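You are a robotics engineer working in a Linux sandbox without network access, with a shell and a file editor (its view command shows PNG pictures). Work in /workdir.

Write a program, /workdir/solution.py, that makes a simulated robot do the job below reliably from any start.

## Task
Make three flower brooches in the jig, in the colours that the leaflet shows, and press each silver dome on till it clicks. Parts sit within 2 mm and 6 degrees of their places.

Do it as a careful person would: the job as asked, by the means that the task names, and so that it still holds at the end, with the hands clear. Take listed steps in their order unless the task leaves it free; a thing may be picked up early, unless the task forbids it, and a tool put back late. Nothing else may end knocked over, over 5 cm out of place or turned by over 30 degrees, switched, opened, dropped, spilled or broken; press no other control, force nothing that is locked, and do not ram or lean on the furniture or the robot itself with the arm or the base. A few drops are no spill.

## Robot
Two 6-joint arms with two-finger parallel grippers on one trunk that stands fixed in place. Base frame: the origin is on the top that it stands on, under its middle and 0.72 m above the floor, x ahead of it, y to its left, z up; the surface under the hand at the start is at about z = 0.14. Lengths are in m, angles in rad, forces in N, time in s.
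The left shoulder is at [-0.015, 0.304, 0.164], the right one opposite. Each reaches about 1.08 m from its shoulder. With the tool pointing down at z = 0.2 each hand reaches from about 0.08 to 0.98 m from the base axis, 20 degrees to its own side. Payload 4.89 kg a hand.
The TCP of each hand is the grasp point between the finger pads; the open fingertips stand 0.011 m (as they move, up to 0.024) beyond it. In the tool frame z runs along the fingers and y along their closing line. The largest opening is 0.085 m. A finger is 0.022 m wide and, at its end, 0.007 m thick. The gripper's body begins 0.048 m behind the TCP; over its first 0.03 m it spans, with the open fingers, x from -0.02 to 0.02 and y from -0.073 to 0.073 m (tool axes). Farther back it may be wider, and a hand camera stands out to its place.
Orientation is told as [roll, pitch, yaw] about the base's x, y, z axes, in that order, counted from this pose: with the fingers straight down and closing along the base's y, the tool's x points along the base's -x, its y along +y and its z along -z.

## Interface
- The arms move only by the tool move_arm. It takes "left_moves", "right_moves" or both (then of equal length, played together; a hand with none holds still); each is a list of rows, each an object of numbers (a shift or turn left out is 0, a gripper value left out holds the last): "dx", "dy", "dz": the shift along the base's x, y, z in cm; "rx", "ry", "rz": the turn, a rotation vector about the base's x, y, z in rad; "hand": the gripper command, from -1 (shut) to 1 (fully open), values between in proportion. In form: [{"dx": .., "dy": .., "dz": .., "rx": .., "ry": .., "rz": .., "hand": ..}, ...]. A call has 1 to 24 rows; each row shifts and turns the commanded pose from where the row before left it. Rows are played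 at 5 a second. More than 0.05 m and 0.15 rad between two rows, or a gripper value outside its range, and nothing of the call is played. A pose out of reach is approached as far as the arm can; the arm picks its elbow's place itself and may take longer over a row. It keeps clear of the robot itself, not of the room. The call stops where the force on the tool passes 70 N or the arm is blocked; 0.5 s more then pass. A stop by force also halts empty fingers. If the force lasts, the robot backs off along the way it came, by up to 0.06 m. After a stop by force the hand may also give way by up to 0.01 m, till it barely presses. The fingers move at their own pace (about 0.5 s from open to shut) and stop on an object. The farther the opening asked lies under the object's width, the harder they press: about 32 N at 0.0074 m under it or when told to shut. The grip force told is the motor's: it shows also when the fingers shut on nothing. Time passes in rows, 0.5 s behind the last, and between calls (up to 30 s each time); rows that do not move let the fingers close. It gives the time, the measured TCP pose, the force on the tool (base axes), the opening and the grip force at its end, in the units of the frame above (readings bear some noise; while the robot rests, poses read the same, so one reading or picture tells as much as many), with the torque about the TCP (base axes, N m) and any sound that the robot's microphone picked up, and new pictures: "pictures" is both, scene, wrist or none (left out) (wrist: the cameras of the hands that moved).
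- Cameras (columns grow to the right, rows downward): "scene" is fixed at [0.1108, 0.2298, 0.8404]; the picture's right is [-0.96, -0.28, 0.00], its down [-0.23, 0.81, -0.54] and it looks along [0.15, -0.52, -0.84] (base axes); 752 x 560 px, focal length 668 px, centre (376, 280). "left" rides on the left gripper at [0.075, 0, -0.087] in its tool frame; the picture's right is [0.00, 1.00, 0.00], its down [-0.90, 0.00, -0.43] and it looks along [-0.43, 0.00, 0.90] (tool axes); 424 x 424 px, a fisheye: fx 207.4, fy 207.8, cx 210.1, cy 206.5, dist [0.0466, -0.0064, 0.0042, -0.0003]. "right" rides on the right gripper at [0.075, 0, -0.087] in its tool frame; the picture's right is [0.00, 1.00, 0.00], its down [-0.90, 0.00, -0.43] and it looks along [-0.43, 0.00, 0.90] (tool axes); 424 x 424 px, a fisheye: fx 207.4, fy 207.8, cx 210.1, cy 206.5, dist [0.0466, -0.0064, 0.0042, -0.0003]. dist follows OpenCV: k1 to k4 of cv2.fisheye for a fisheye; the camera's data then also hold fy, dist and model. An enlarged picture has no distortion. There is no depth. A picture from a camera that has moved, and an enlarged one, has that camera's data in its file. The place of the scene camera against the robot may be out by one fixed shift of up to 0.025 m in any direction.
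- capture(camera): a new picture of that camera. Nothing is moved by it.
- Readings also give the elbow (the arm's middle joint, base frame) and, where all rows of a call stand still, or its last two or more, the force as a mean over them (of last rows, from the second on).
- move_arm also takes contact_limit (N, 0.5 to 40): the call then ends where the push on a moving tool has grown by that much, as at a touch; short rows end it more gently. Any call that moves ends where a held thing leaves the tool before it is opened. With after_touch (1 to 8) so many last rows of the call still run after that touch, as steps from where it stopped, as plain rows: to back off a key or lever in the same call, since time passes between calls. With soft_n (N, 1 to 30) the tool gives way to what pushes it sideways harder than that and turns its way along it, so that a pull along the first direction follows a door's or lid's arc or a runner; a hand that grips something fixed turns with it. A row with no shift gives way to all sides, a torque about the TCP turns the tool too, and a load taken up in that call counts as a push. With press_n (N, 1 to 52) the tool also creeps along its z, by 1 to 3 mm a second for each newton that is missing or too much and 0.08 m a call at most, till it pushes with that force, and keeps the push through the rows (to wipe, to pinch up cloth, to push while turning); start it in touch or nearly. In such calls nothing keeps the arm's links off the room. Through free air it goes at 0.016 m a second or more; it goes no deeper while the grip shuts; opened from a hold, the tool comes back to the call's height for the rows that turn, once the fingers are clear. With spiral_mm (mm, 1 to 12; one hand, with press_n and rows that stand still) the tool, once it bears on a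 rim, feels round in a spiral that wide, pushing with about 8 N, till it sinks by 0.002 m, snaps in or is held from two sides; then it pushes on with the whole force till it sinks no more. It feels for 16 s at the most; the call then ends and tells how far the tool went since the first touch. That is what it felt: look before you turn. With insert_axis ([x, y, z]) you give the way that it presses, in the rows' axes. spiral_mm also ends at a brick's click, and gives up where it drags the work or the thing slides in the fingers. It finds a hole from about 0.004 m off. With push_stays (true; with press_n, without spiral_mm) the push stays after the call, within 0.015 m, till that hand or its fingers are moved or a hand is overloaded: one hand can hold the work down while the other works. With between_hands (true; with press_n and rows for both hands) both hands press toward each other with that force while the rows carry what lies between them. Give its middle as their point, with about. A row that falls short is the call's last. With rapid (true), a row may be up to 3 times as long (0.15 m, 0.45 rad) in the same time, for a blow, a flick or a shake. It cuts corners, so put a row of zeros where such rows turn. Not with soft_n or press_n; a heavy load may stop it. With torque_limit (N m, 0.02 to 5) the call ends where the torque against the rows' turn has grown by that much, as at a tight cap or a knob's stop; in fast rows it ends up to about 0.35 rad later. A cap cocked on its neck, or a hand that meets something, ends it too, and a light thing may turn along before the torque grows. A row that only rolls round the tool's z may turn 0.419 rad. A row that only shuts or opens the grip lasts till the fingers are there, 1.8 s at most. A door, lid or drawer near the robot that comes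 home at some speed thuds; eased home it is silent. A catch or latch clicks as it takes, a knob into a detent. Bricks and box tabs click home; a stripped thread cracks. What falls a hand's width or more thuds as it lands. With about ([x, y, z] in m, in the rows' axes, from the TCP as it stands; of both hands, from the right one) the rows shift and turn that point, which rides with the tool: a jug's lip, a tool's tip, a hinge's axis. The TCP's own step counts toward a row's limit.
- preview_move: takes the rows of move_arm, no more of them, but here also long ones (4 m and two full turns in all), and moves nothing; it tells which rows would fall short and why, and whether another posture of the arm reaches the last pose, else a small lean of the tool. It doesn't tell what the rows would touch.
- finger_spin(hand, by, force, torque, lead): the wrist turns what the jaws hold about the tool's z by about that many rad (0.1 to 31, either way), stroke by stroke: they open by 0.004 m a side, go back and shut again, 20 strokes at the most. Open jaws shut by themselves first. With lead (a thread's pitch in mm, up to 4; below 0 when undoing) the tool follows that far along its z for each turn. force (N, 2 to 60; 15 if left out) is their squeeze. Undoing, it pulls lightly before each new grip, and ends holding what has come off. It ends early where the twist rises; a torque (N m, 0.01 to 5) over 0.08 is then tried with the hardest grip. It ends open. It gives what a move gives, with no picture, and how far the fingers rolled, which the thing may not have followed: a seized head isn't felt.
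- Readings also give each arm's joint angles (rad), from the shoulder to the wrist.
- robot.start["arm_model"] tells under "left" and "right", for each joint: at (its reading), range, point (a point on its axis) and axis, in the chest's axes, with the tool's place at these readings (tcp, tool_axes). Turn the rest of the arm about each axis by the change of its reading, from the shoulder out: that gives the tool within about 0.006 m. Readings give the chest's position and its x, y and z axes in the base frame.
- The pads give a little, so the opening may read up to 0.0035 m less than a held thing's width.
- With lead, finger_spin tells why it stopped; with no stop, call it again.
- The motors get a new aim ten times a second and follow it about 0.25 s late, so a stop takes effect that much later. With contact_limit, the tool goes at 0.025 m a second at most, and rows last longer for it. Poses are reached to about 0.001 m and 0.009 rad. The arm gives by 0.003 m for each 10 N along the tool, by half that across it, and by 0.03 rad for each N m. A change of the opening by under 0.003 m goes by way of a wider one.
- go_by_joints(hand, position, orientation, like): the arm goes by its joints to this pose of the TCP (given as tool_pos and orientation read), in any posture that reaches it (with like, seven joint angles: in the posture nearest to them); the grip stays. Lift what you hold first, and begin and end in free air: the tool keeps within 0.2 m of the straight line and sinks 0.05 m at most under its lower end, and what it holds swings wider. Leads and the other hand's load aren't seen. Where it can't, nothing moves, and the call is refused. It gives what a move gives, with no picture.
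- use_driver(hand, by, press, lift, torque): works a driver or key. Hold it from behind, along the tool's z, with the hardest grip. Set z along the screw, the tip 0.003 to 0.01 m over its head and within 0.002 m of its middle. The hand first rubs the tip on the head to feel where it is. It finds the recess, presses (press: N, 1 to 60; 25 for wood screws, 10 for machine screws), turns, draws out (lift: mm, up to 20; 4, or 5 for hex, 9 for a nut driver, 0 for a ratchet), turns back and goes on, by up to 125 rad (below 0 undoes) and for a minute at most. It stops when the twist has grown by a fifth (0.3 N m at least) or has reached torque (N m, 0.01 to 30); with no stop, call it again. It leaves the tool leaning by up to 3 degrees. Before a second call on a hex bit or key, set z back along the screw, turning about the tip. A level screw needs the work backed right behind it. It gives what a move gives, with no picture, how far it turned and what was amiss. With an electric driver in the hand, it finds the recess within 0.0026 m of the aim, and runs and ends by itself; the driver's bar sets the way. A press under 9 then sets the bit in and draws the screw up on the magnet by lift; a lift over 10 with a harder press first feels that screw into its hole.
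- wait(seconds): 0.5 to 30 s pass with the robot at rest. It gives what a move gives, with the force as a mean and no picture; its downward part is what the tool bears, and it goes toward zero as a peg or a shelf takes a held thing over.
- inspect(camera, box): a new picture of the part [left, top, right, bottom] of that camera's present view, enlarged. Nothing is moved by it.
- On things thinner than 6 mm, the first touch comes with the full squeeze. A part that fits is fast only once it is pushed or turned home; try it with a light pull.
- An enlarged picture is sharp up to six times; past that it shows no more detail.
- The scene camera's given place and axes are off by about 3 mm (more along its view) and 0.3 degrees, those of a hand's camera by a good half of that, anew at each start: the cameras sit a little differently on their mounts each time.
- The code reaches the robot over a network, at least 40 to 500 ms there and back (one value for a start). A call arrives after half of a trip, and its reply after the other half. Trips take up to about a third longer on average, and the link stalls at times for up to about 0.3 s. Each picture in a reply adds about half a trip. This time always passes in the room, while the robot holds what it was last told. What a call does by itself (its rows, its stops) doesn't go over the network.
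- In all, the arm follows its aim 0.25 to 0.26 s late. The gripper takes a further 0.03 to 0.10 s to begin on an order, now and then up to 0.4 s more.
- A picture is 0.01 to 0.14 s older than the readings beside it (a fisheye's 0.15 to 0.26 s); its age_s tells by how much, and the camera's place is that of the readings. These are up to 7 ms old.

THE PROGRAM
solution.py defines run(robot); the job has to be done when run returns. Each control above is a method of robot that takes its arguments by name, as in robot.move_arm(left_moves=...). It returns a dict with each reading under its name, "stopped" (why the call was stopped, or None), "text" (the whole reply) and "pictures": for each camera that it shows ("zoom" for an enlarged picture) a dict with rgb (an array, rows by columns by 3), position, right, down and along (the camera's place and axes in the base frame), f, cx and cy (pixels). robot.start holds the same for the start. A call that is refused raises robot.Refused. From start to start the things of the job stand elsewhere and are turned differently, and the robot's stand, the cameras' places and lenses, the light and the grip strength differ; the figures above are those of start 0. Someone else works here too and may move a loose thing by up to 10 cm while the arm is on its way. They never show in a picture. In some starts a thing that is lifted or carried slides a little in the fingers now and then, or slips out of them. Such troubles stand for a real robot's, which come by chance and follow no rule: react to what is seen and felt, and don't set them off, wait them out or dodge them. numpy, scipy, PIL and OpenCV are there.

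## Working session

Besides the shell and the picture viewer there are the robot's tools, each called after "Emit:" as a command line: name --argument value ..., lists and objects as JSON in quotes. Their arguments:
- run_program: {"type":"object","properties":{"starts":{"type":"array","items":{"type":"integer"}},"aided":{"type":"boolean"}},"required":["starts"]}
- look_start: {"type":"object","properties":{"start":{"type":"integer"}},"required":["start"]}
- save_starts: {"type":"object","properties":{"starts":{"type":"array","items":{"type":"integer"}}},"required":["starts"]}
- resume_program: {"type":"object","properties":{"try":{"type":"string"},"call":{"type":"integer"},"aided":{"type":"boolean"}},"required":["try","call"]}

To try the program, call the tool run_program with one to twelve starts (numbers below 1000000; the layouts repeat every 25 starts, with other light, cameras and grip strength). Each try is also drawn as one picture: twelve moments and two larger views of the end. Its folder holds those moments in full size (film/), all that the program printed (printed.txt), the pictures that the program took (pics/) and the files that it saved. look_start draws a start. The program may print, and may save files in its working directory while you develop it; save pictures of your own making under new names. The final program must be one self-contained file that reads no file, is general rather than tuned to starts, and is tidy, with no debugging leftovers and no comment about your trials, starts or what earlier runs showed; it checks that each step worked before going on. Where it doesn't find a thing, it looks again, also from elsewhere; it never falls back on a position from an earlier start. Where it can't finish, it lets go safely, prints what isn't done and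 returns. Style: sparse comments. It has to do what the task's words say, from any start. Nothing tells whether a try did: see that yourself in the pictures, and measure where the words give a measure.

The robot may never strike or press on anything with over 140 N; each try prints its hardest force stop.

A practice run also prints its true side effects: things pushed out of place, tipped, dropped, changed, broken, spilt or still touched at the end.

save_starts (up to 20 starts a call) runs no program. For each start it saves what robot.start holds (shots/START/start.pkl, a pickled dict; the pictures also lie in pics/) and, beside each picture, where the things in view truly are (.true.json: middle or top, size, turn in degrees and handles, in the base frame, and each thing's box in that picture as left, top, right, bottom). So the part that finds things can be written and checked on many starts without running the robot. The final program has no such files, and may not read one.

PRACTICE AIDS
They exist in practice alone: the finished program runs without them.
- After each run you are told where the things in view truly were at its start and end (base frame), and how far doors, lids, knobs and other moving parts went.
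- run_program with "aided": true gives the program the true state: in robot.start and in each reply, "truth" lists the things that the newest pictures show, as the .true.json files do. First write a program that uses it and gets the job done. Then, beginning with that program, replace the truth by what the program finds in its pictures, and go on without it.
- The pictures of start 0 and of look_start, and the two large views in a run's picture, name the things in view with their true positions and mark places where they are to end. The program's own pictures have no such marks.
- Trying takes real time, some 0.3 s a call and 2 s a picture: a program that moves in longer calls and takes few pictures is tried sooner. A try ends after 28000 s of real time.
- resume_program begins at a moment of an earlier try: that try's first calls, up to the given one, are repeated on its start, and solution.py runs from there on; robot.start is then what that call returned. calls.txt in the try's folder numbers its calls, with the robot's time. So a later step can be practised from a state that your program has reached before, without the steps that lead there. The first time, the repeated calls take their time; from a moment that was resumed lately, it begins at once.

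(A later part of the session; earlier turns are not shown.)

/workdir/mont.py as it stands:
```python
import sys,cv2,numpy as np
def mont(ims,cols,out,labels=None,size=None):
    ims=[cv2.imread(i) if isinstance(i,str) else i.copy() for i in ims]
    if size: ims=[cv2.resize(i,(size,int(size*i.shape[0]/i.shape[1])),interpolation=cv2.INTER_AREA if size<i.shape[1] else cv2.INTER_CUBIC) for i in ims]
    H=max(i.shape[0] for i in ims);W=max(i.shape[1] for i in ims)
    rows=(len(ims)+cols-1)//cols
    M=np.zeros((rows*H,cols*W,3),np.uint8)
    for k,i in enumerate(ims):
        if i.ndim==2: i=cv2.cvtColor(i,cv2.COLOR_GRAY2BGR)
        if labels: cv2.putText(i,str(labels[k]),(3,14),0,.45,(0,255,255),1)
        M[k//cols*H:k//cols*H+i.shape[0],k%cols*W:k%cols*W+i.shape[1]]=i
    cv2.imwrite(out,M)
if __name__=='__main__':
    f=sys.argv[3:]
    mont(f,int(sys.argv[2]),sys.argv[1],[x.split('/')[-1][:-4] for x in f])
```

Emit:
run_program --starts '[9200,9301,9403,9504,9605,9707,9809,9910,10011,10112,10218,10323]'

```text
start 9200: the program ran to its end; ended at 549 s after 452 calls; force stops 0; side effects: none; picture: runs/047_start9200/film.png
truly, at the start (base frame, m): brooch back middle [0.251, -0.404, 0.016], turned -13.0 degrees; large flower button middle [0.275, 0.038, 0.004], turned 17.0 degrees; small flower button middle [0.429, -0.444, 0.004], turned 180.0 degrees; brooch back middle [0.199, -0.392, 0.016], turned -103.0 degrees; large flower button middle [0.152, -0.24, 0.004], turned -30.0 degrees; small flower button middle [0.481, -0.223, 0.004], turned -108.0 degrees; brooch back middle [0.407, -0.367, 0.016], turned 84.0 degrees; large flower button middle [0.305, -0.061, 0.004], turned -118.0 degrees; small flower button middle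 [0.225, -0.297, 0.004], turned 33.0 degrees; centre dome middle [0.192, -0.113, 0.006], turned 20.0 degrees; centre dome middle [0.4, -0.094, 0.006], turned -44.0 degrees; centre dome middle [0.31, -0.519, 0.006], turned -148.0 degrees; thumb nut middle [0.41, 0.1, 0.008], turned -180.0 degrees; press spindle middle [0.425, 0.195, 0.044], turned -180.0 degrees; thumb nut middle [0.335, 0.1, 0.008], turned -180.0 degrees; spindle block middle [0.425, 0.195, 0.02], turned -90.0 degrees
truly, at the end (base frame, m): brooch back middle [0.335, -0.255, 0.026], turned -13.0 degrees; large flower button middle [0.335, -0.181, 0.023], turned -89.0 degrees; small flower button middle [0.334, -0.18, 0.031], turned -160.0 degrees; brooch back middle [0.334, -0.18, 0.026], turned -121.0 degrees; large flower button middle [0.335, -0.256, 0.023], turned -90.0 degrees; small flower button middle [0.334, -0.254, 0.031], turned -161.0 degrees; brooch back middle [0.334, -0.33, 0.026], turned 81.0 degrees; large flower button middle [0.333, -0.331, 0.023], turned -162.0 degrees; small flower button middle [0.334, -0.331, 0.031], turned -17.0 degrees; centre dome middle [0.334, -0.18, 0.041], turned -42.0 degrees; centre dome middle [0.335, -0.255, 0.041], turned -86.0 degrees; centre dome middle [0.334, -0.33, 0.041], turned -83.0 degrees; brooch jig middle [0.327, -0.255, 0.008], turned -90.0 degrees; brooch leaflet middle [0.628, -0.274, 0.133], turned -90.0 degrees; press bridge middle [0.42, 0.525, 0.01], turned -90.0 degrees; ram plate middle [0.335, 0.525, 0.006], turned -90.0 degrees

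start 9301: the program ran to its end; ended at 585 s after 450 calls; force stops 0; side effects: none; picture: runs/047_start9301/film.png
truly, at the start (base frame, m): brooch back middle [0.395, -0.241, 0.016], turned -79.0 degrees; large flower button middle [0.376, 0.082, 0.004], turned -106.0 degrees; small flower button middle [0.205, -0.227, 0.004], turned 167.0 degrees; brooch back middle [0.123, -0.163, 0.016], turned -164.0 degrees; large flower button middle [0.285, -0.027, 0.004], turned 168.0 degrees; small flower button middle [0.463, -0.174, 0.004], turned -23.0 degrees; brooch back middle [0.225, -0.302, 0.016], turned 118.0 degrees; large flower button middle [0.148, -0.313, 0.004], turned -86.0 degrees; small flower button middle [0.464, -0.417, 0.004], turned -134.0 degrees; centre dome middle [0.341, -0.055, 0.006], turned -13.0 degrees; centre dome middle [0.219, -0.104, 0.006], turned 164.0 degrees; centre dome middle [0.27, -0.495, 0.006], turned -34.0 degrees; hand vacuum middle [0.63, -0.819, 0.216], turned -86.0 degrees; top chest drawer middle [0.473, -0.82, 0.014], slid to 0.0 (shut 0.0, open 0.313); brooch leaflet middle [0.619, -0.131, 0.133], turned -90.0 degrees; thumb nut middle [0.41, 0.15, 0.008], turned -180.0 degrees
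truly, at the end (base frame, m): brooch back middle [0.334, -0.28, 0.026], turned -105.0 degrees; large flower button middle [0.333, -0.131, 0.023], turned -162.0 degrees; small flower button middle [0.334, -0.13, 0.031], turned 126.0 degrees; brooch back middle [0.334, -0.131, 0.026], turned 120.0 degrees; large flower button middle [0.334, -0.204, 0.023], turned 53.0 degrees; small flower button middle [0.334, -0.205, 0.031], turned -91.0 degrees; brooch back middle [0.334, -0.204, 0.026], turned 78.0 degrees; large flower button middle [0.333, -0.28, 0.023], turned -160.0 degrees; small flower button middle [0.334, -0.28, 0.031], turned -88.0 degrees; centre dome middle [0.334, -0.204, 0.041], turned -69.0 degrees; centre dome middle [0.334, -0.28, 0.041], turned 105.0 degrees; centre dome middle [0.334, -0.131, 0.041], turned -75.0 degrees; brooch jig middle [0.327, -0.205, 0.008], turned -90.0 degrees; brooch leaflet middle [0.619, -0.131, 0.133], turned -90.0 degrees; press base middle [0.335, 0.375, 0.068], turned -90.0 degrees; press leaflet middle [0.619, 0.395, 0.133], turned -90.0 degrees
truly, parts that move: top chest drawer slides from 0 (shut) to 313 (open) mm: 0 at the start, 0 to 0 on the way, 0 at the end

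start 9403: the program ran to its end; ended at 722 s after 489 calls; force stops 0; side effects: none; picture: runs/047_start9403/film.png
truly, at the start (base frame, m): brooch back middle [0.381, -0.185, 0.016], turned -38.0 degrees; large flower button middle [0.299, -0.071, 0.004], turned -19.0 degrees; small flower button middle [0.203, -0.427, 0.004], turned 68.0 degrees; brooch back middle [0.206, -0.042, 0.016], turned -100.0 degrees; large flower button middle [0.228, -0.248, 0.004], turned 92.0 degrees; small flower button middle [0.401, -0.437, 0.004], turned -147.0 degrees; brooch back middle [0.235, -0.351, 0.016], turned 51.0 degrees; large flower button middle [0.179, -0.165, 0.004], turned 110.0 degrees; small flower button middle [0.274, -0.505, 0.004], turned -77.0 degrees; centre dome middle [0.412, -0.287, 0.006], turned -36.0 degrees; centre dome middle [0.402, -0.092, 0.006], turned -35.0 degrees; centre dome middle [0.267, -0.419, 0.006], turned 67.0 degrees; press spindle middle [0.425, 0.095, 0.044], turned 180.0 degrees; thumb nut middle [0.41, 0.0, 0.008], turned 180.0 degrees; thumb nut middle [0.335, 0.0, 0.008], turned 180.0 degrees; upper die middle [0.33, 0.075, 0.017], turned -90.0 degrees
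truly, at the end (base frame, m): brooch back middle [0.334, -0.431, 0.026], turned -78.0 degrees; large flower button middle [0.335, -0.281, 0.023], turned -89.0 degrees; small flower button middle [0.335, -0.279, 0.031], turned 55.0 degrees; brooch back middle [0.334, -0.28, 0.026], turned -176.0 degrees; large flower button middle [0.333, -0.354, 0.023], turned 55.0 degrees; small flower button middle [0.332, -0.355, 0.031], turned -163.0 degrees; brooch back middle [0.333, -0.354, 0.026], turned 33.0 degrees; large flower button middle [0.335, -0.43, 0.023], turned 54.0 degrees; small flower button middle [0.335, -0.431, 0.031], turned -18.0 degrees; centre dome middle [0.333, -0.354, 0.041], turned -58.0 degrees; centre dome middle [0.334, -0.28, 0.041], turned -75.0 degrees; centre dome middle [0.334, -0.431, 0.041], turned 67.0 degrees; brooch jig middle [0.327, -0.355, 0.008], turned -90.0 degrees; brooch leaflet middle [0.612, -0.331, 0.133], turned -85.0 degrees; press bridge middle [0.42, 0.425, 0.01], turned -90.0 degrees; ram plate middle [0.335, 0.425, 0.006], turned -90.0 degrees

start 9504: the program ran to its end; ended at 684 s after 472 calls; force stops 0; side effects: none; picture: runs/047_start9504/film.png
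truly, at the start (base frame, m): brooch back middle [0.229, -0.43, 0.016], turned -154.0 degrees; large flower button middle [0.176, -0.503, 0.004], turned -8.0 degrees; small flower button middle [0.125, -0.581, 0.004], turned -47.0 degrees; brooch back middle [0.482, -0.277, 0.016], turned 137.0 degrees; large flower button middle [0.049, -0.236, 0.004], turned 59.0 degrees; small flower button middle [0.455, -0.353, 0.004], turned -76.0 degrees; brooch back middle [0.245, -0.205, 0.016], turned -146.0 degrees; large flower button middle [0.179, -0.275, 0.004], turned -155.0 degrees; small flower button middle [0.451, -0.573, 0.004], turned -72.0 degrees; centre dome middle [0.227, -0.158, 0.006], turned -177.0 degrees; centre dome middle [0.42, -0.412, 0.006], turned -145.0 degrees; centre dome middle [0.413, -0.146, 0.006], turned -54.0 degrees; press spindle middle [0.425, 0.095, 0.044], turned -180.0 degrees; top chest drawer middle [0.473, -0.97, 0.014], slid to 0.0 (shut 0.0, open 0.313); thumb nut middle [0.41, 0.0, 0.008], turned -180.0 degrees; spindle block middle [0.425, 0.095, 0.02], turned -90.0 degrees
truly, at the end (base frame, m): brooch back middle [0.335, -0.429, 0.026], turned -153.0 degrees; large flower button middle [0.335, -0.28, 0.023], turned 55.0 degrees; small flower button middle [0.335, -0.281, 0.031], turned -18.0 degrees; brooch back middle [0.334, -0.356, 0.026], turned 125.0 degrees; large flower button middle [0.334, -0.356, 0.023], turned -17.0 degrees; small flower button middle [0.334, -0.357, 0.031], turned -90.0 degrees; brooch back middle [0.334, -0.281, 0.026], turned 166.0 degrees; large flower button middle [0.334, -0.428, 0.023], turned 128.0 degrees; small flower button middle [0.335, -0.43, 0.031], turned -88.0 degrees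; centre dome middle [0.334, -0.281, 0.041], turned 127.0 degrees; centre dome middle [0.335, -0.429, 0.041], turned -143.0 degrees; centre dome middle [0.334, -0.356, 0.041], turned -106.0 degrees; brooch jig middle [0.327, -0.355, 0.008], turned -90.0 degrees; brooch leaflet middle [0.619, -0.355, 0.133], turned -90.0 degrees; press bridge middle [0.42, 0.425, 0.01], turned -90.0 degrees; ram plate middle [0.335, 0.425, 0.006], turned -90.0 degrees
truly, parts that move: top chest drawer slides from 0 (shut) to 313 (open) mm: 0 at the start, 0 to 0 on the way, 0 at the end

start 9605: the program ran to its end; ended at 596 s after 472 calls; force stops 0; side effects: none; picture: runs/047_start9605/film.png
truly, at the start (base frame, m): brooch back middle [0.184, -0.01, 0.016], turned 72.0 degrees; large flower button middle [0.357, -0.021, 0.004], turned 80.0 degrees; small flower button middle [0.403, -0.473, 0.004], turned -94.0 degrees; brooch back middle [0.308, -0.089, 0.016], turned 18.0 degrees; large flower button middle [0.448, -0.35, 0.004], turned 145.0 degrees; small flower button middle [0.238, -0.356, 0.004], turned 53.0 degrees; brooch back middle [0.238, -0.202, 0.016], turned 42.0 degrees; large flower button middle [0.225, -0.13, 0.004], turned -107.0 degrees; small flower button middle [0.278, -0.428, 0.004], turned 63.0 degrees; centre dome middle [0.451, -0.058, 0.006], turned -94.0 degrees; centre dome middle [0.207, -0.256, 0.006], turned -80.0 degrees; centre dome middle [0.446, -0.215, 0.006], turned 123.0 degrees; brooch leaflet middle [0.614, -0.181, 0.133], turned -89.0 degrees; press spindle middle [0.425, 0.195, 0.044], turned -180.0 degrees; thumb nut middle [0.41, 0.1, 0.008], turned -180.0 degrees; spindle block middle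 [0.425, 0.195, 0.02], turned -90.0 degrees
truly, at the end (base frame, m): large flower button middle [0.336, -0.181, 0.023], turned -18.0 degrees; small flower button middle [0.335, -0.181, 0.031], turned -88.0 degrees; brooch back middle [0.334, -0.255, 0.026], turned -27.0 degrees; large flower button middle [0.333, -0.254, 0.023], turned 125.0 degrees; small flower button middle [0.335, -0.254, 0.031], turned 55.0 degrees; large flower button middle [0.333, -0.331, 0.023], turned -160.0 degrees; small flower button middle [0.335, -0.33, 0.031], turned 55.0 degrees; centre dome middle [0.334, -0.18, 0.041], turned -129.0 degrees; centre dome middle [0.334, -0.255, 0.041], turned -136.0 degrees; centre dome middle [0.334, -0.33, 0.041], turned 99.0 degrees; brooch jig middle [0.327, -0.255, 0.008], turned -90.0 degrees; brooch leaflet middle [0.614, -0.181, 0.133], turned -89.0 degrees; press bridge middle [0.42, 0.525, 0.01], turned -90.0 degrees; ram plate middle [0.335, 0.525, 0.006], turned -90.0 degrees; press leaflet middle [0.619, 0.345, 0.133], turned -90.0 degrees; press base middle [0.335, 0.325, 0.068], turned -90.0 degrees

start 9707: the program ran to its end; ended at 532 s after 438 calls; force stops 0; side effects: none; picture: runs/047_start9707/film.png
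truly, at the start (base frame, m): brooch back middle [0.465, -0.331, 0.016], turned 87.0 degrees; large flower button middle [0.259, -0.014, 0.004], turned -139.0 degrees; small flower button middle [0.235, -0.397, 0.004], turned 38.0 degrees; brooch back middle [0.196, -0.286, 0.016], turned -4.0 degrees; large flower button middle [0.064, -0.121, 0.004], turned -60.0 degrees; small flower button middle [0.462, -0.233, 0.004], turned -93.0 degrees; brooch back middle [0.471, -0.387, 0.016], turned -58.0 degrees; large flower button middle [0.269, 0.073, 0.004], turned 49.0 degrees; small flower button middle [0.195, -0.209, 0.004], turned 11.0 degrees; centre dome middle [0.257, -0.233, 0.006], turned -41.0 degrees; centre dome middle [0.42, -0.162, 0.006], turned 155.0 degrees; centre dome middle [0.332, -0.055, 0.006], turned 63.0 degrees; brooch leaflet middle [0.616, -0.141, 0.133], turned -92.0 degrees; brooch jig middle [0.327, -0.205, 0.008], turned -90.0 degrees; thumb nut middle [0.41, 0.15, 0.008], turned -180.0 degrees; press spindle middle [0.425, 0.245, 0.044], turned -180.0 degrees
truly, at the end (base frame, m): brooch back middle [0.335, -0.28, 0.026], turned 78.0 degrees; large flower button middle [0.334, -0.13, 0.023], turned -164.0 degrees; small flower button middle [0.335, -0.13, 0.031], turned -18.0 degrees; brooch back middle [0.335, -0.205, 0.026], turned -57.0 degrees; large flower button middle [0.334, -0.206, 0.023], turned -163.0 degrees; small flower button middle [0.335, -0.206, 0.031], turned -91.0 degrees; brooch back middle [0.334, -0.13, 0.026], turned -53.0 degrees; large flower button middle [0.336, -0.28, 0.023], turned -20.0 degrees; small flower button middle [0.336, -0.28, 0.031], turned -20.0 degrees; centre dome middle [0.335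, -0.28, 0.041], turned -74.0 degrees; centre dome middle [0.335, -0.205, 0.041], turned 119.0 degrees; centre dome middle [0.334, -0.13, 0.041], turned 8.0 degrees; brooch jig middle [0.327, -0.205, 0.008], turned -90.0 degrees; brooch leaflet middle [0.616, -0.141, 0.133], turned -92.0 degrees; press base middle [0.335, 0.375, 0.068], turned -90.0 degrees; press leaflet middle [0.619, 0.395, 0.133], turned -90.0 degrees

start 9809: the program ran to its end; ended at 989 s after 641 calls; force stops 0; side effects: none; picture: runs/047_start9809/film.png
truly, at the start (base frame, m): brooch back middle [0.474, -0.191, 0.016], turned 179.0 degrees; large flower button middle [0.399, -0.124, 0.004], turned -178.0 degrees; small flower button middle [0.429, -0.263, 0.004], turned -105.0 degrees; brooch back middle [0.222, -0.254, 0.016], turned 81.0 degrees; large flower button middle [0.112, -0.017, 0.004], turned 135.0 degrees; small flower button middle [0.24, -0.198, 0.004], turned -127.0 degrees; brooch back middle [0.411, -0.416, 0.016], turned 176.0 degrees; large flower button middle [0.258, -0.011, 0.004], turned 101.0 degrees; small flower button middle [0.413, -0.342, 0.004], turned -160.0 degrees; centre dome middle [0.19, -0.304, 0.006], turned -171.0 degrees; centre dome middle [0.338, -0.007, 0.006], turned -17.0 degrees; centre dome middle [0.358, -0.066, 0.006], turned -103.0 degrees; thumb nut middle [0.41, 0.1, 0.008], turned -180.0 degrees; press spindle middle [0.425, 0.195, 0.044], turned -180.0 degrees; brooch leaflet middle [0.627, -0.205, 0.133], turned -92.0 degrees; thumb nut middle [0.335, 0.1, 0.008], turned -180.0 degrees
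truly, at the end (base frame, m): brooch back middle [0.333, -0.255, 0.026], turned -168.0 degrees; large flower button middle [0.333, -0.18, 0.023], turned 126.0 degrees; small flower button middle [0.333, -0.18, 0.031], turned -162.0 degrees; brooch back middle [0.334, -0.18, 0.026], turned 120.0 degrees; large flower button middle [0.334, -0.255, 0.023], turned 55.0 degrees; small flower button middle [0.333, -0.256, 0.031], turned -161.0 degrees; brooch back middle [0.333, -0.33, 0.026], turned 168.0 degrees; large flower button middle [0.334, -0.329, 0.023], turned 53.0 degrees; small flower button middle [0.333, -0.33, 0.031], turned -163.0 degrees; centre dome middle [0.333, -0.33, 0.041], turned 142.0 degrees; centre dome middle [0.334, -0.18, 0.041], turned -73.0 degrees; centre dome middle [0.333, -0.255, 0.041], turned -152.0 degrees; brooch jig middle [0.327, -0.255, 0.008], turned -90.0 degrees; brooch leaflet middle [0.627, -0.205, 0.133], turned -92.0 degrees; press bridge middle [0.42, 0.525, 0.01], turned -90.0 degrees; ram plate middle [0.335, 0.525, 0.006], turned -90.0 degrees

start 9910: the program ran to its end; ended at 608 s after 495 calls; force stops 0; side effects: none; picture: runs/047_start9910/film.png
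truly, at the start (base frame, m): brooch back middle [0.104, -0.122, 0.016], turned 82.0 degrees; large flower button middle [0.356, -0.037, 0.004], turned -8.0 degrees; small flower button middle [0.188, -0.211, 0.004], turned -175.0 degrees; brooch back middle [0.276, -0.4, 0.016], turned 15.0 degrees; large flower button middle [0.45, -0.041, 0.004], turned 108.0 degrees; small flower button middle [0.249, -0.335, 0.004], turned 120.0 degrees; brooch back middle [0.337, -0.4, 0.016], turned 157.0 degrees; large flower button middle [0.268, 0.026, 0.004], turned -141.0 degrees; small flower button middle [0.24, -0.05, 0.004], turned -116.0 degrees; centre dome middle [0.454, 0.074, 0.006], turned 65.0 degrees; centre dome middle [0.472, -0.139, 0.006], turned 90.0 degrees; centre dome middle [0.39, -0.342, 0.006], turned -94.0 degrees; brooch leaflet middle [0.619, -0.172, 0.133], turned -92.0 degrees; brooch jig middle [0.327, -0.205, 0.008], turned -90.0 degrees; thumb nut middle [0.41, 0.15, 0.008], turned 180.0 degrees; thumb nut middle [0.335, 0.15, 0.008], turned 180.0 degrees
truly, at the end (base frame, m): large flower button middle [0.336, -0.131, 0.023], turned -19.0 degrees; small flower button middle [0.334, -0.13, 0.031], turned 124.0 degrees; brooch back middle [0.334, -0.206, 0.026], turned 8.0 degrees; large flower button middle [0.335, -0.205, 0.023], turned 53.0 degrees; small flower button middle [0.334, -0.205, 0.031], turned 125.0 degrees; brooch back middle [0.334, -0.281, 0.026], turned 148.0 degrees; large flower button middle [0.333, -0.282, 0.023], turned -164.0 degrees; small flower button middle [0.333, -0.282, 0.031], turned -160.0 degrees; centre dome middle [0.335, -0.131, 0.041], turned -6.0 degrees; centre dome middle [0.334, -0.206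, 0.041], turned 85.0 degrees; centre dome middle [0.334, -0.281, 0.041], turned -106.0 degrees; brooch jig middle [0.327, -0.205, 0.008], turned -90.0 degrees; brooch leaflet middle [0.619, -0.172, 0.133], turned -92.0 degrees; press base middle [0.335, 0.375, 0.068], turned -90.0 degrees; press leaflet middle [0.619, 0.395, 0.133], turned -90.0 degrees; press spindle middle [0.425, 0.245, 0.044], turned 180.0 degrees

start 10011: the program ran to its end; ended at 697 s after 502 calls; force stops 0; side effects: none; picture: runs/047_start10011/film.png
truly, at the start (base frame, m): brooch back middle [0.241, -0.282, 0.016], turned -119.0 degrees; large flower button middle [0.46, -0.113, 0.004], turned -164.0 degrees; small flower button middle [0.413, -0.307, 0.004], turned -83.0 degrees; brooch back middle [0.382, -0.169, 0.016], turned -144.0 degrees; large flower button middle [0.26, -0.169, 0.004], turned -169.0 degrees; small flower button middle [0.25, -0.546, 0.004], turned -151.0 degrees; brooch back middle [0.218, -0.437, 0.016], turned 93.0 degrees; large flower button middle [0.058, -0.253, 0.004], turned 54.0 degrees; small flower button middle [0.447, -0.387, 0.004], turned -99.0 degrees; centre dome middle [0.332, -0.154, 0.006], turned 50.0 degrees; centre dome middle [0.185, -0.508, 0.006], turned -108.0 degrees; centre dome middle [0.348, -0.596, 0.006], turned -21.0 degrees; press spindle middle [0.425, 0.095, 0.044], turned -180.0 degrees; thumb nut middle [0.41, 0.0, 0.008], turned -180.0 degrees; top chest drawer middle [0.473, -0.97, 0.014], slid to 0.0 (shut 0.0, open 0.313); thumb nut middle [0.335, 0.0, 0.008], turned -180.0 degrees
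truly, at the end (base frame, m): brooch back middle [0.334, -0.28, 0.026], turned -88.0 degrees; large flower button middle [0.333, -0.28, 0.023], turned -163.0 degrees; small flower button middle [0.334, -0.281, 0.031], turned -90.0 degrees; brooch back middle [0.334, -0.355, 0.026], turned 174.0 degrees; large flower button middle [0.334, -0.354, 0.023], turned 124.0 degrees; small flower button middle [0.334, -0.356, 0.031], turned -92.0 degrees; brooch back middle [0.335, -0.43, 0.026], turned 101.0 degrees; large flower button middle [0.335, -0.431, 0.023], turned -90.0 degrees; small flower button middle [0.335, -0.431, 0.031], turned -90.0 degrees; centre dome middle [0.334, -0.355, 0.041], turned 5.0 degrees; centre dome middle [0.335, -0.43, 0.041], turned -96.0 degrees; centre dome middle [0.334, -0.28, 0.041], turned 19.0 degrees; brooch jig middle [0.327, -0.355, 0.008], turned -90.0 degrees; brooch leaflet middle [0.628, -0.35, 0.133], turned -89.0 degrees; press bridge middle [0.42, 0.425, 0.01], turned -90.0 degrees; ram plate middle [0.335, 0.425, 0.006], turned -90.0 degrees
truly, parts that move: top chest drawer slides from 0 (shut) to 313 (open) mm: 0 at the start, 0 to 0 on the way, 0 at the end

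start 10112: the program ran to its end; ended at 568 s after 451 calls; force stops 0; side effects: none; picture: runs/047_start10112/film.png
truly, at the start (base frame, m): brooch back middle [0.292, -0.068, 0.016], turned 42.0 degrees; large flower button middle [0.433, -0.189, 0.004], turned 127.0 degrees; small flower button middle [0.185, -0.433, 0.004], turned 49.0 degrees; brooch back middle [0.088, -0.306, 0.016], turned 15.0 degrees; large flower button middle [0.394, 0.003, 0.004], turned -123.0 degrees; small flower button middle [0.405, -0.381, 0.004], turned 178.0 degrees; brooch back middle [0.427, -0.276, 0.016], turned 80.0 degrees; large flower button middle [0.473, -0.002, 0.004], turned -84.0 degrees; small flower button middle [0.206, -0.22, 0.004], turned -96.0 degrees; centre dome middle [0.368, -0.461, 0.006], turned 155.0 degrees; centre dome middle [0.268, -0.521, 0.006], turned -21.0 degrees; centre dome middle [0.262, -0.21, 0.006], turned 109.0 degrees; thumb nut middle [0.41, 0.1, 0.008], turned -180.0 degrees; press spindle middle [0.425, 0.195, 0.044], turned -180.0 degrees; thumb nut middle [0.335, 0.1, 0.008], turned -180.0 degrees; brooch leaflet middle [0.619, -0.255, 0.133], turned -90.0 degrees
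truly, at the end (base frame, m): brooch back middle [0.334, -0.255, 0.026], turned -13.0 degrees; large flower button middle [0.334, -0.18, 0.023], turned 57.0 degrees; small flower button middle [0.334, -0.18, 0.031], turned 55.0 degrees; large flower button middle [0.333, -0.256, 0.023], turned -161.0 degrees; small flower button middle [0.333, -0.256, 0.031], turned -161.0 degrees; brooch back middle [0.334, -0.33, 0.026], turned 58.0 degrees; large flower button middle [0.333, -0.33, 0.023], turned -162.0 degrees; small flower button middle [0.333, -0.33, 0.031], turned -162.0 degrees; centre dome middle [0.334, -0.33, 0.041], turned 163.0 degrees; centre dome middle [0.333, -0.181, 0.041], turned -40.0 degrees; centre dome middle [0.334, -0.255, 0.041], turned 94.0 degrees; brooch jig middle [0.327, -0.255, 0.008], turned -90.0 degrees; brooch leaflet middle [0.619, -0.255, 0.133], turned -90.0 degrees; press bridge middle [0.42, 0.525, 0.01], turned -90.0 degrees; ram plate middle [0.335, 0.525, 0.006], turned -90.0 degrees; die spring middle [0.25, 0.475, 0.026], turned -90.0 degrees

start 10218: the program ran to its end; ended at 663 s after 510 calls; force stops 0; side effects: none; picture: runs/047_start10218/film.png
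truly, at the start (base frame, m): brooch back middle [0.484, -0.244, 0.016], turned -73.0 degrees; large flower button middle [0.242, -0.097, 0.004], turned -168.0 degrees; small flower button middle [0.243, -0.467, 0.004], turned 75.0 degrees; brooch back middle [0.304, -0.002, 0.016], turned -14.0 degrees; large flower button middle [0.483, -0.409, 0.004], turned -25.0 degrees; small flower button middle [0.125, -0.315, 0.004], turned -8.0 degrees; brooch back middle [0.317, -0.42, 0.016], turned 89.0 degrees; large flower button middle [0.381, -0.04, 0.004], turned -8.0 degrees; small flower button middle [0.187, -0.346, 0.004], turned 60.0 degrees; centre dome middle [0.447, -0.061, 0.006], turned -102.0 degrees; centre dome middle [0.165, -0.455, 0.006], turned 90.0 degrees; centre dome middle [0.161, -0.257, 0.006], turned 133.0 degrees; thumb nut middle [0.41, 0.1, 0.008], turned -180.0 degrees; thumb nut middle [0.335, 0.1, 0.008], turned -180.0 degrees; press spindle middle [0.425, 0.195, 0.044], turned -180.0 degrees; die ring middle [0.255, 0.105, 0.011], turned -90.0 degrees
truly, at the end (base frame, m): brooch back middle [0.335, -0.254, 0.026], turned -79.0 degrees; large flower button middle [0.334, -0.178, 0.023], turned 126.0 degrees; small flower button middle [0.335, -0.179, 0.031], turned 54.0 degrees; brooch back middle [0.334, -0.179, 0.026], turned -80.0 degrees; large flower button middle [0.335, -0.255, 0.023], turned -91.0 degrees; small flower button middle [0.335, -0.255, 0.031], turned -91.0 degrees; brooch back middle [0.334, -0.33, 0.026], turned 122.0 degrees; large flower button middle [0.335, -0.331, 0.023], turned -18.0 degrees; small flower button middle [0.334, -0.33, 0.031], turned 52.0 degrees; centre dome middle [0.335, -0.254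, 0.041], turned -143.0 degrees; centre dome middle [0.334, -0.179, 0.041], turned 106.0 degrees; centre dome middle [0.334, -0.33, 0.041], turned 73.0 degrees; brooch jig middle [0.327, -0.255, 0.008], turned -90.0 degrees; press bridge middle [0.42, 0.525, 0.01], turned -90.0 degrees; ram plate middle [0.335, 0.525, 0.006], turned -90.0 degrees; brooch leaflet middle [0.629, -0.331, 0.133], turned -89.0 degrees

start 10323: the program ran to its end; ended at 988 s after 588 calls; force stops 0; side effects: none; picture: runs/047_start10323/film.png
truly, at the start (base frame, m): brooch back middle [0.454, -0.361, 0.016], turned 68.0 degrees; large flower button middle [0.172, -0.195, 0.004], turned -122.0 degrees; small flower button middle [0.217, -0.473, 0.004], turned -179.0 degrees; brooch back middle [0.47, -0.236, 0.016], turned -80.0 degrees; large flower button middle [0.375, -0.02, 0.004], turned -100.0 degrees; small flower button middle [0.402, -0.281, 0.004], turned 37.0 degrees; brooch back middle [0.148, -0.3, 0.016], turned -26.0 degrees; large flower button middle [0.26, 0.03, 0.004], turned 35.0 degrees; small flower button middle [0.43, -0.485, 0.004], turned 43.0 degrees; centre dome middle [0.344, -0.441, 0.006], turned -27.0 degrees; centre dome middle [0.453, -0.428, 0.006], turned -37.0 degrees; centre dome middle [0.408, 0.042, 0.006], turned -21.0 degrees; thumb nut middle [0.41, 0.1, 0.008], turned 180.0 degrees; thumb nut middle [0.335, 0.1, 0.008], turned 180.0 degrees; press spindle middle [0.425, 0.195, 0.044], turned 180.0 degrees; brooch jig middle [0.327, -0.255, 0.008], turned -90.0 degrees
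truly, at the end (base frame, m): brooch back middle [0.334, -0.255, 0.026], turned -95.0 degrees; large flower button middle [0.332, -0.18, 0.023], turned 128.0 degrees; small flower button middle [0.333, -0.181, 0.031], turned -160.0 degrees; brooch back middle [0.334, -0.331, 0.026], turned -101.0 degrees; large flower button middle [0.333, -0.255, 0.023], turned -162.0 degrees; small flower button middle [0.335, -0.256, 0.031], turned -18.0 degrees; brooch back middle [0.333, -0.18, 0.026], turned -54.0 degrees; large flower button middle [0.333, -0.332, 0.023], turned -90.0 degrees; small flower button middle [0.334, -0.33, 0.031], turned 54.0 degrees; centre dome middle [0.334, -0.331, 0.041], turned -22.0 degrees; centre dome middle [0.334, -0.255, 0.041], turned -38.0 degrees; centre dome middle [0.333, -0.18, 0.041], turned -74.0 degrees; brooch jig middle [0.327, -0.255, 0.008], turned -90.0 degrees; brooch leaflet middle [0.619, -0.255, 0.133], turned -90.0 degrees; press bridge middle [0.42, 0.525, 0.01], turned -90.0 degrees; ram plate middle [0.335, 0.525, 0.006], turned -90.0 degrees
```

```bash
cd /workdir && md5sum solution.py && ls runs | tail -15 && cat ends.py && python ends.py 047 && cat strip.py
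```

```text
ac8f005b0078125432cd72c5e7e6ec30  solution.py
044_start8418
045_start8418
046_start8023
047_start10011
047_start10112
047_start10218
047_start10323
047_start9200
047_start9301
047_start9403
047_start9504
047_start9605
047_start9707
047_start9809
047_start9910
import sys,glob,cv2,numpy as np
from mont import mont
ims=[];lab=[]
for d in sorted(glob.glob('runs/%s_*'%sys.argv[1]),key=lambda d:int(d.split('start')[1])):
    f=sorted(glob.glob(d+'/pics/*_zoom.png'),key=lambda p:int(p.split('/')[-1].split('_')[0]))[-3:]
    for p in f: ims.append(cv2.resize(cv2.imread(p),(140,140),interpolation=cv2.INTER_AREA)); lab.append(d.split('start')[1])
mont(ims,9,'v/a.png',lab)
import sys,glob,cv2,json,numpy as np
from mont import mont
d='runs/'+sys.argv[1]
L=[l.split() for l in open(d+'/calls.txt')]
ins=[l for l in L if l[3]=='inspect']
f=sorted(glob.glob(d+'/pics/*_zoom.png'),key=lambda p:int(p.split('/')[-1].split('_')[0]))
assert len(f)==len(ins),(len(f),len(ins))
ims=[];lab=[]
for p,l in zip(f,ins):
    if any(int(a)<=int(l[0])<=int(b) for a,b in (r.split('-') for r in sys.argv[2].split(','))):
        ims.append(cv2.resize(cv2.imread(p),(int(sys.argv[3]),)*2,interpolation=cv2.INTER_AREA)); lab.append(l[0])
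mont(ims,1280//int(sys.argv[3]),'v/a.png',lab); print(len(ims))
```

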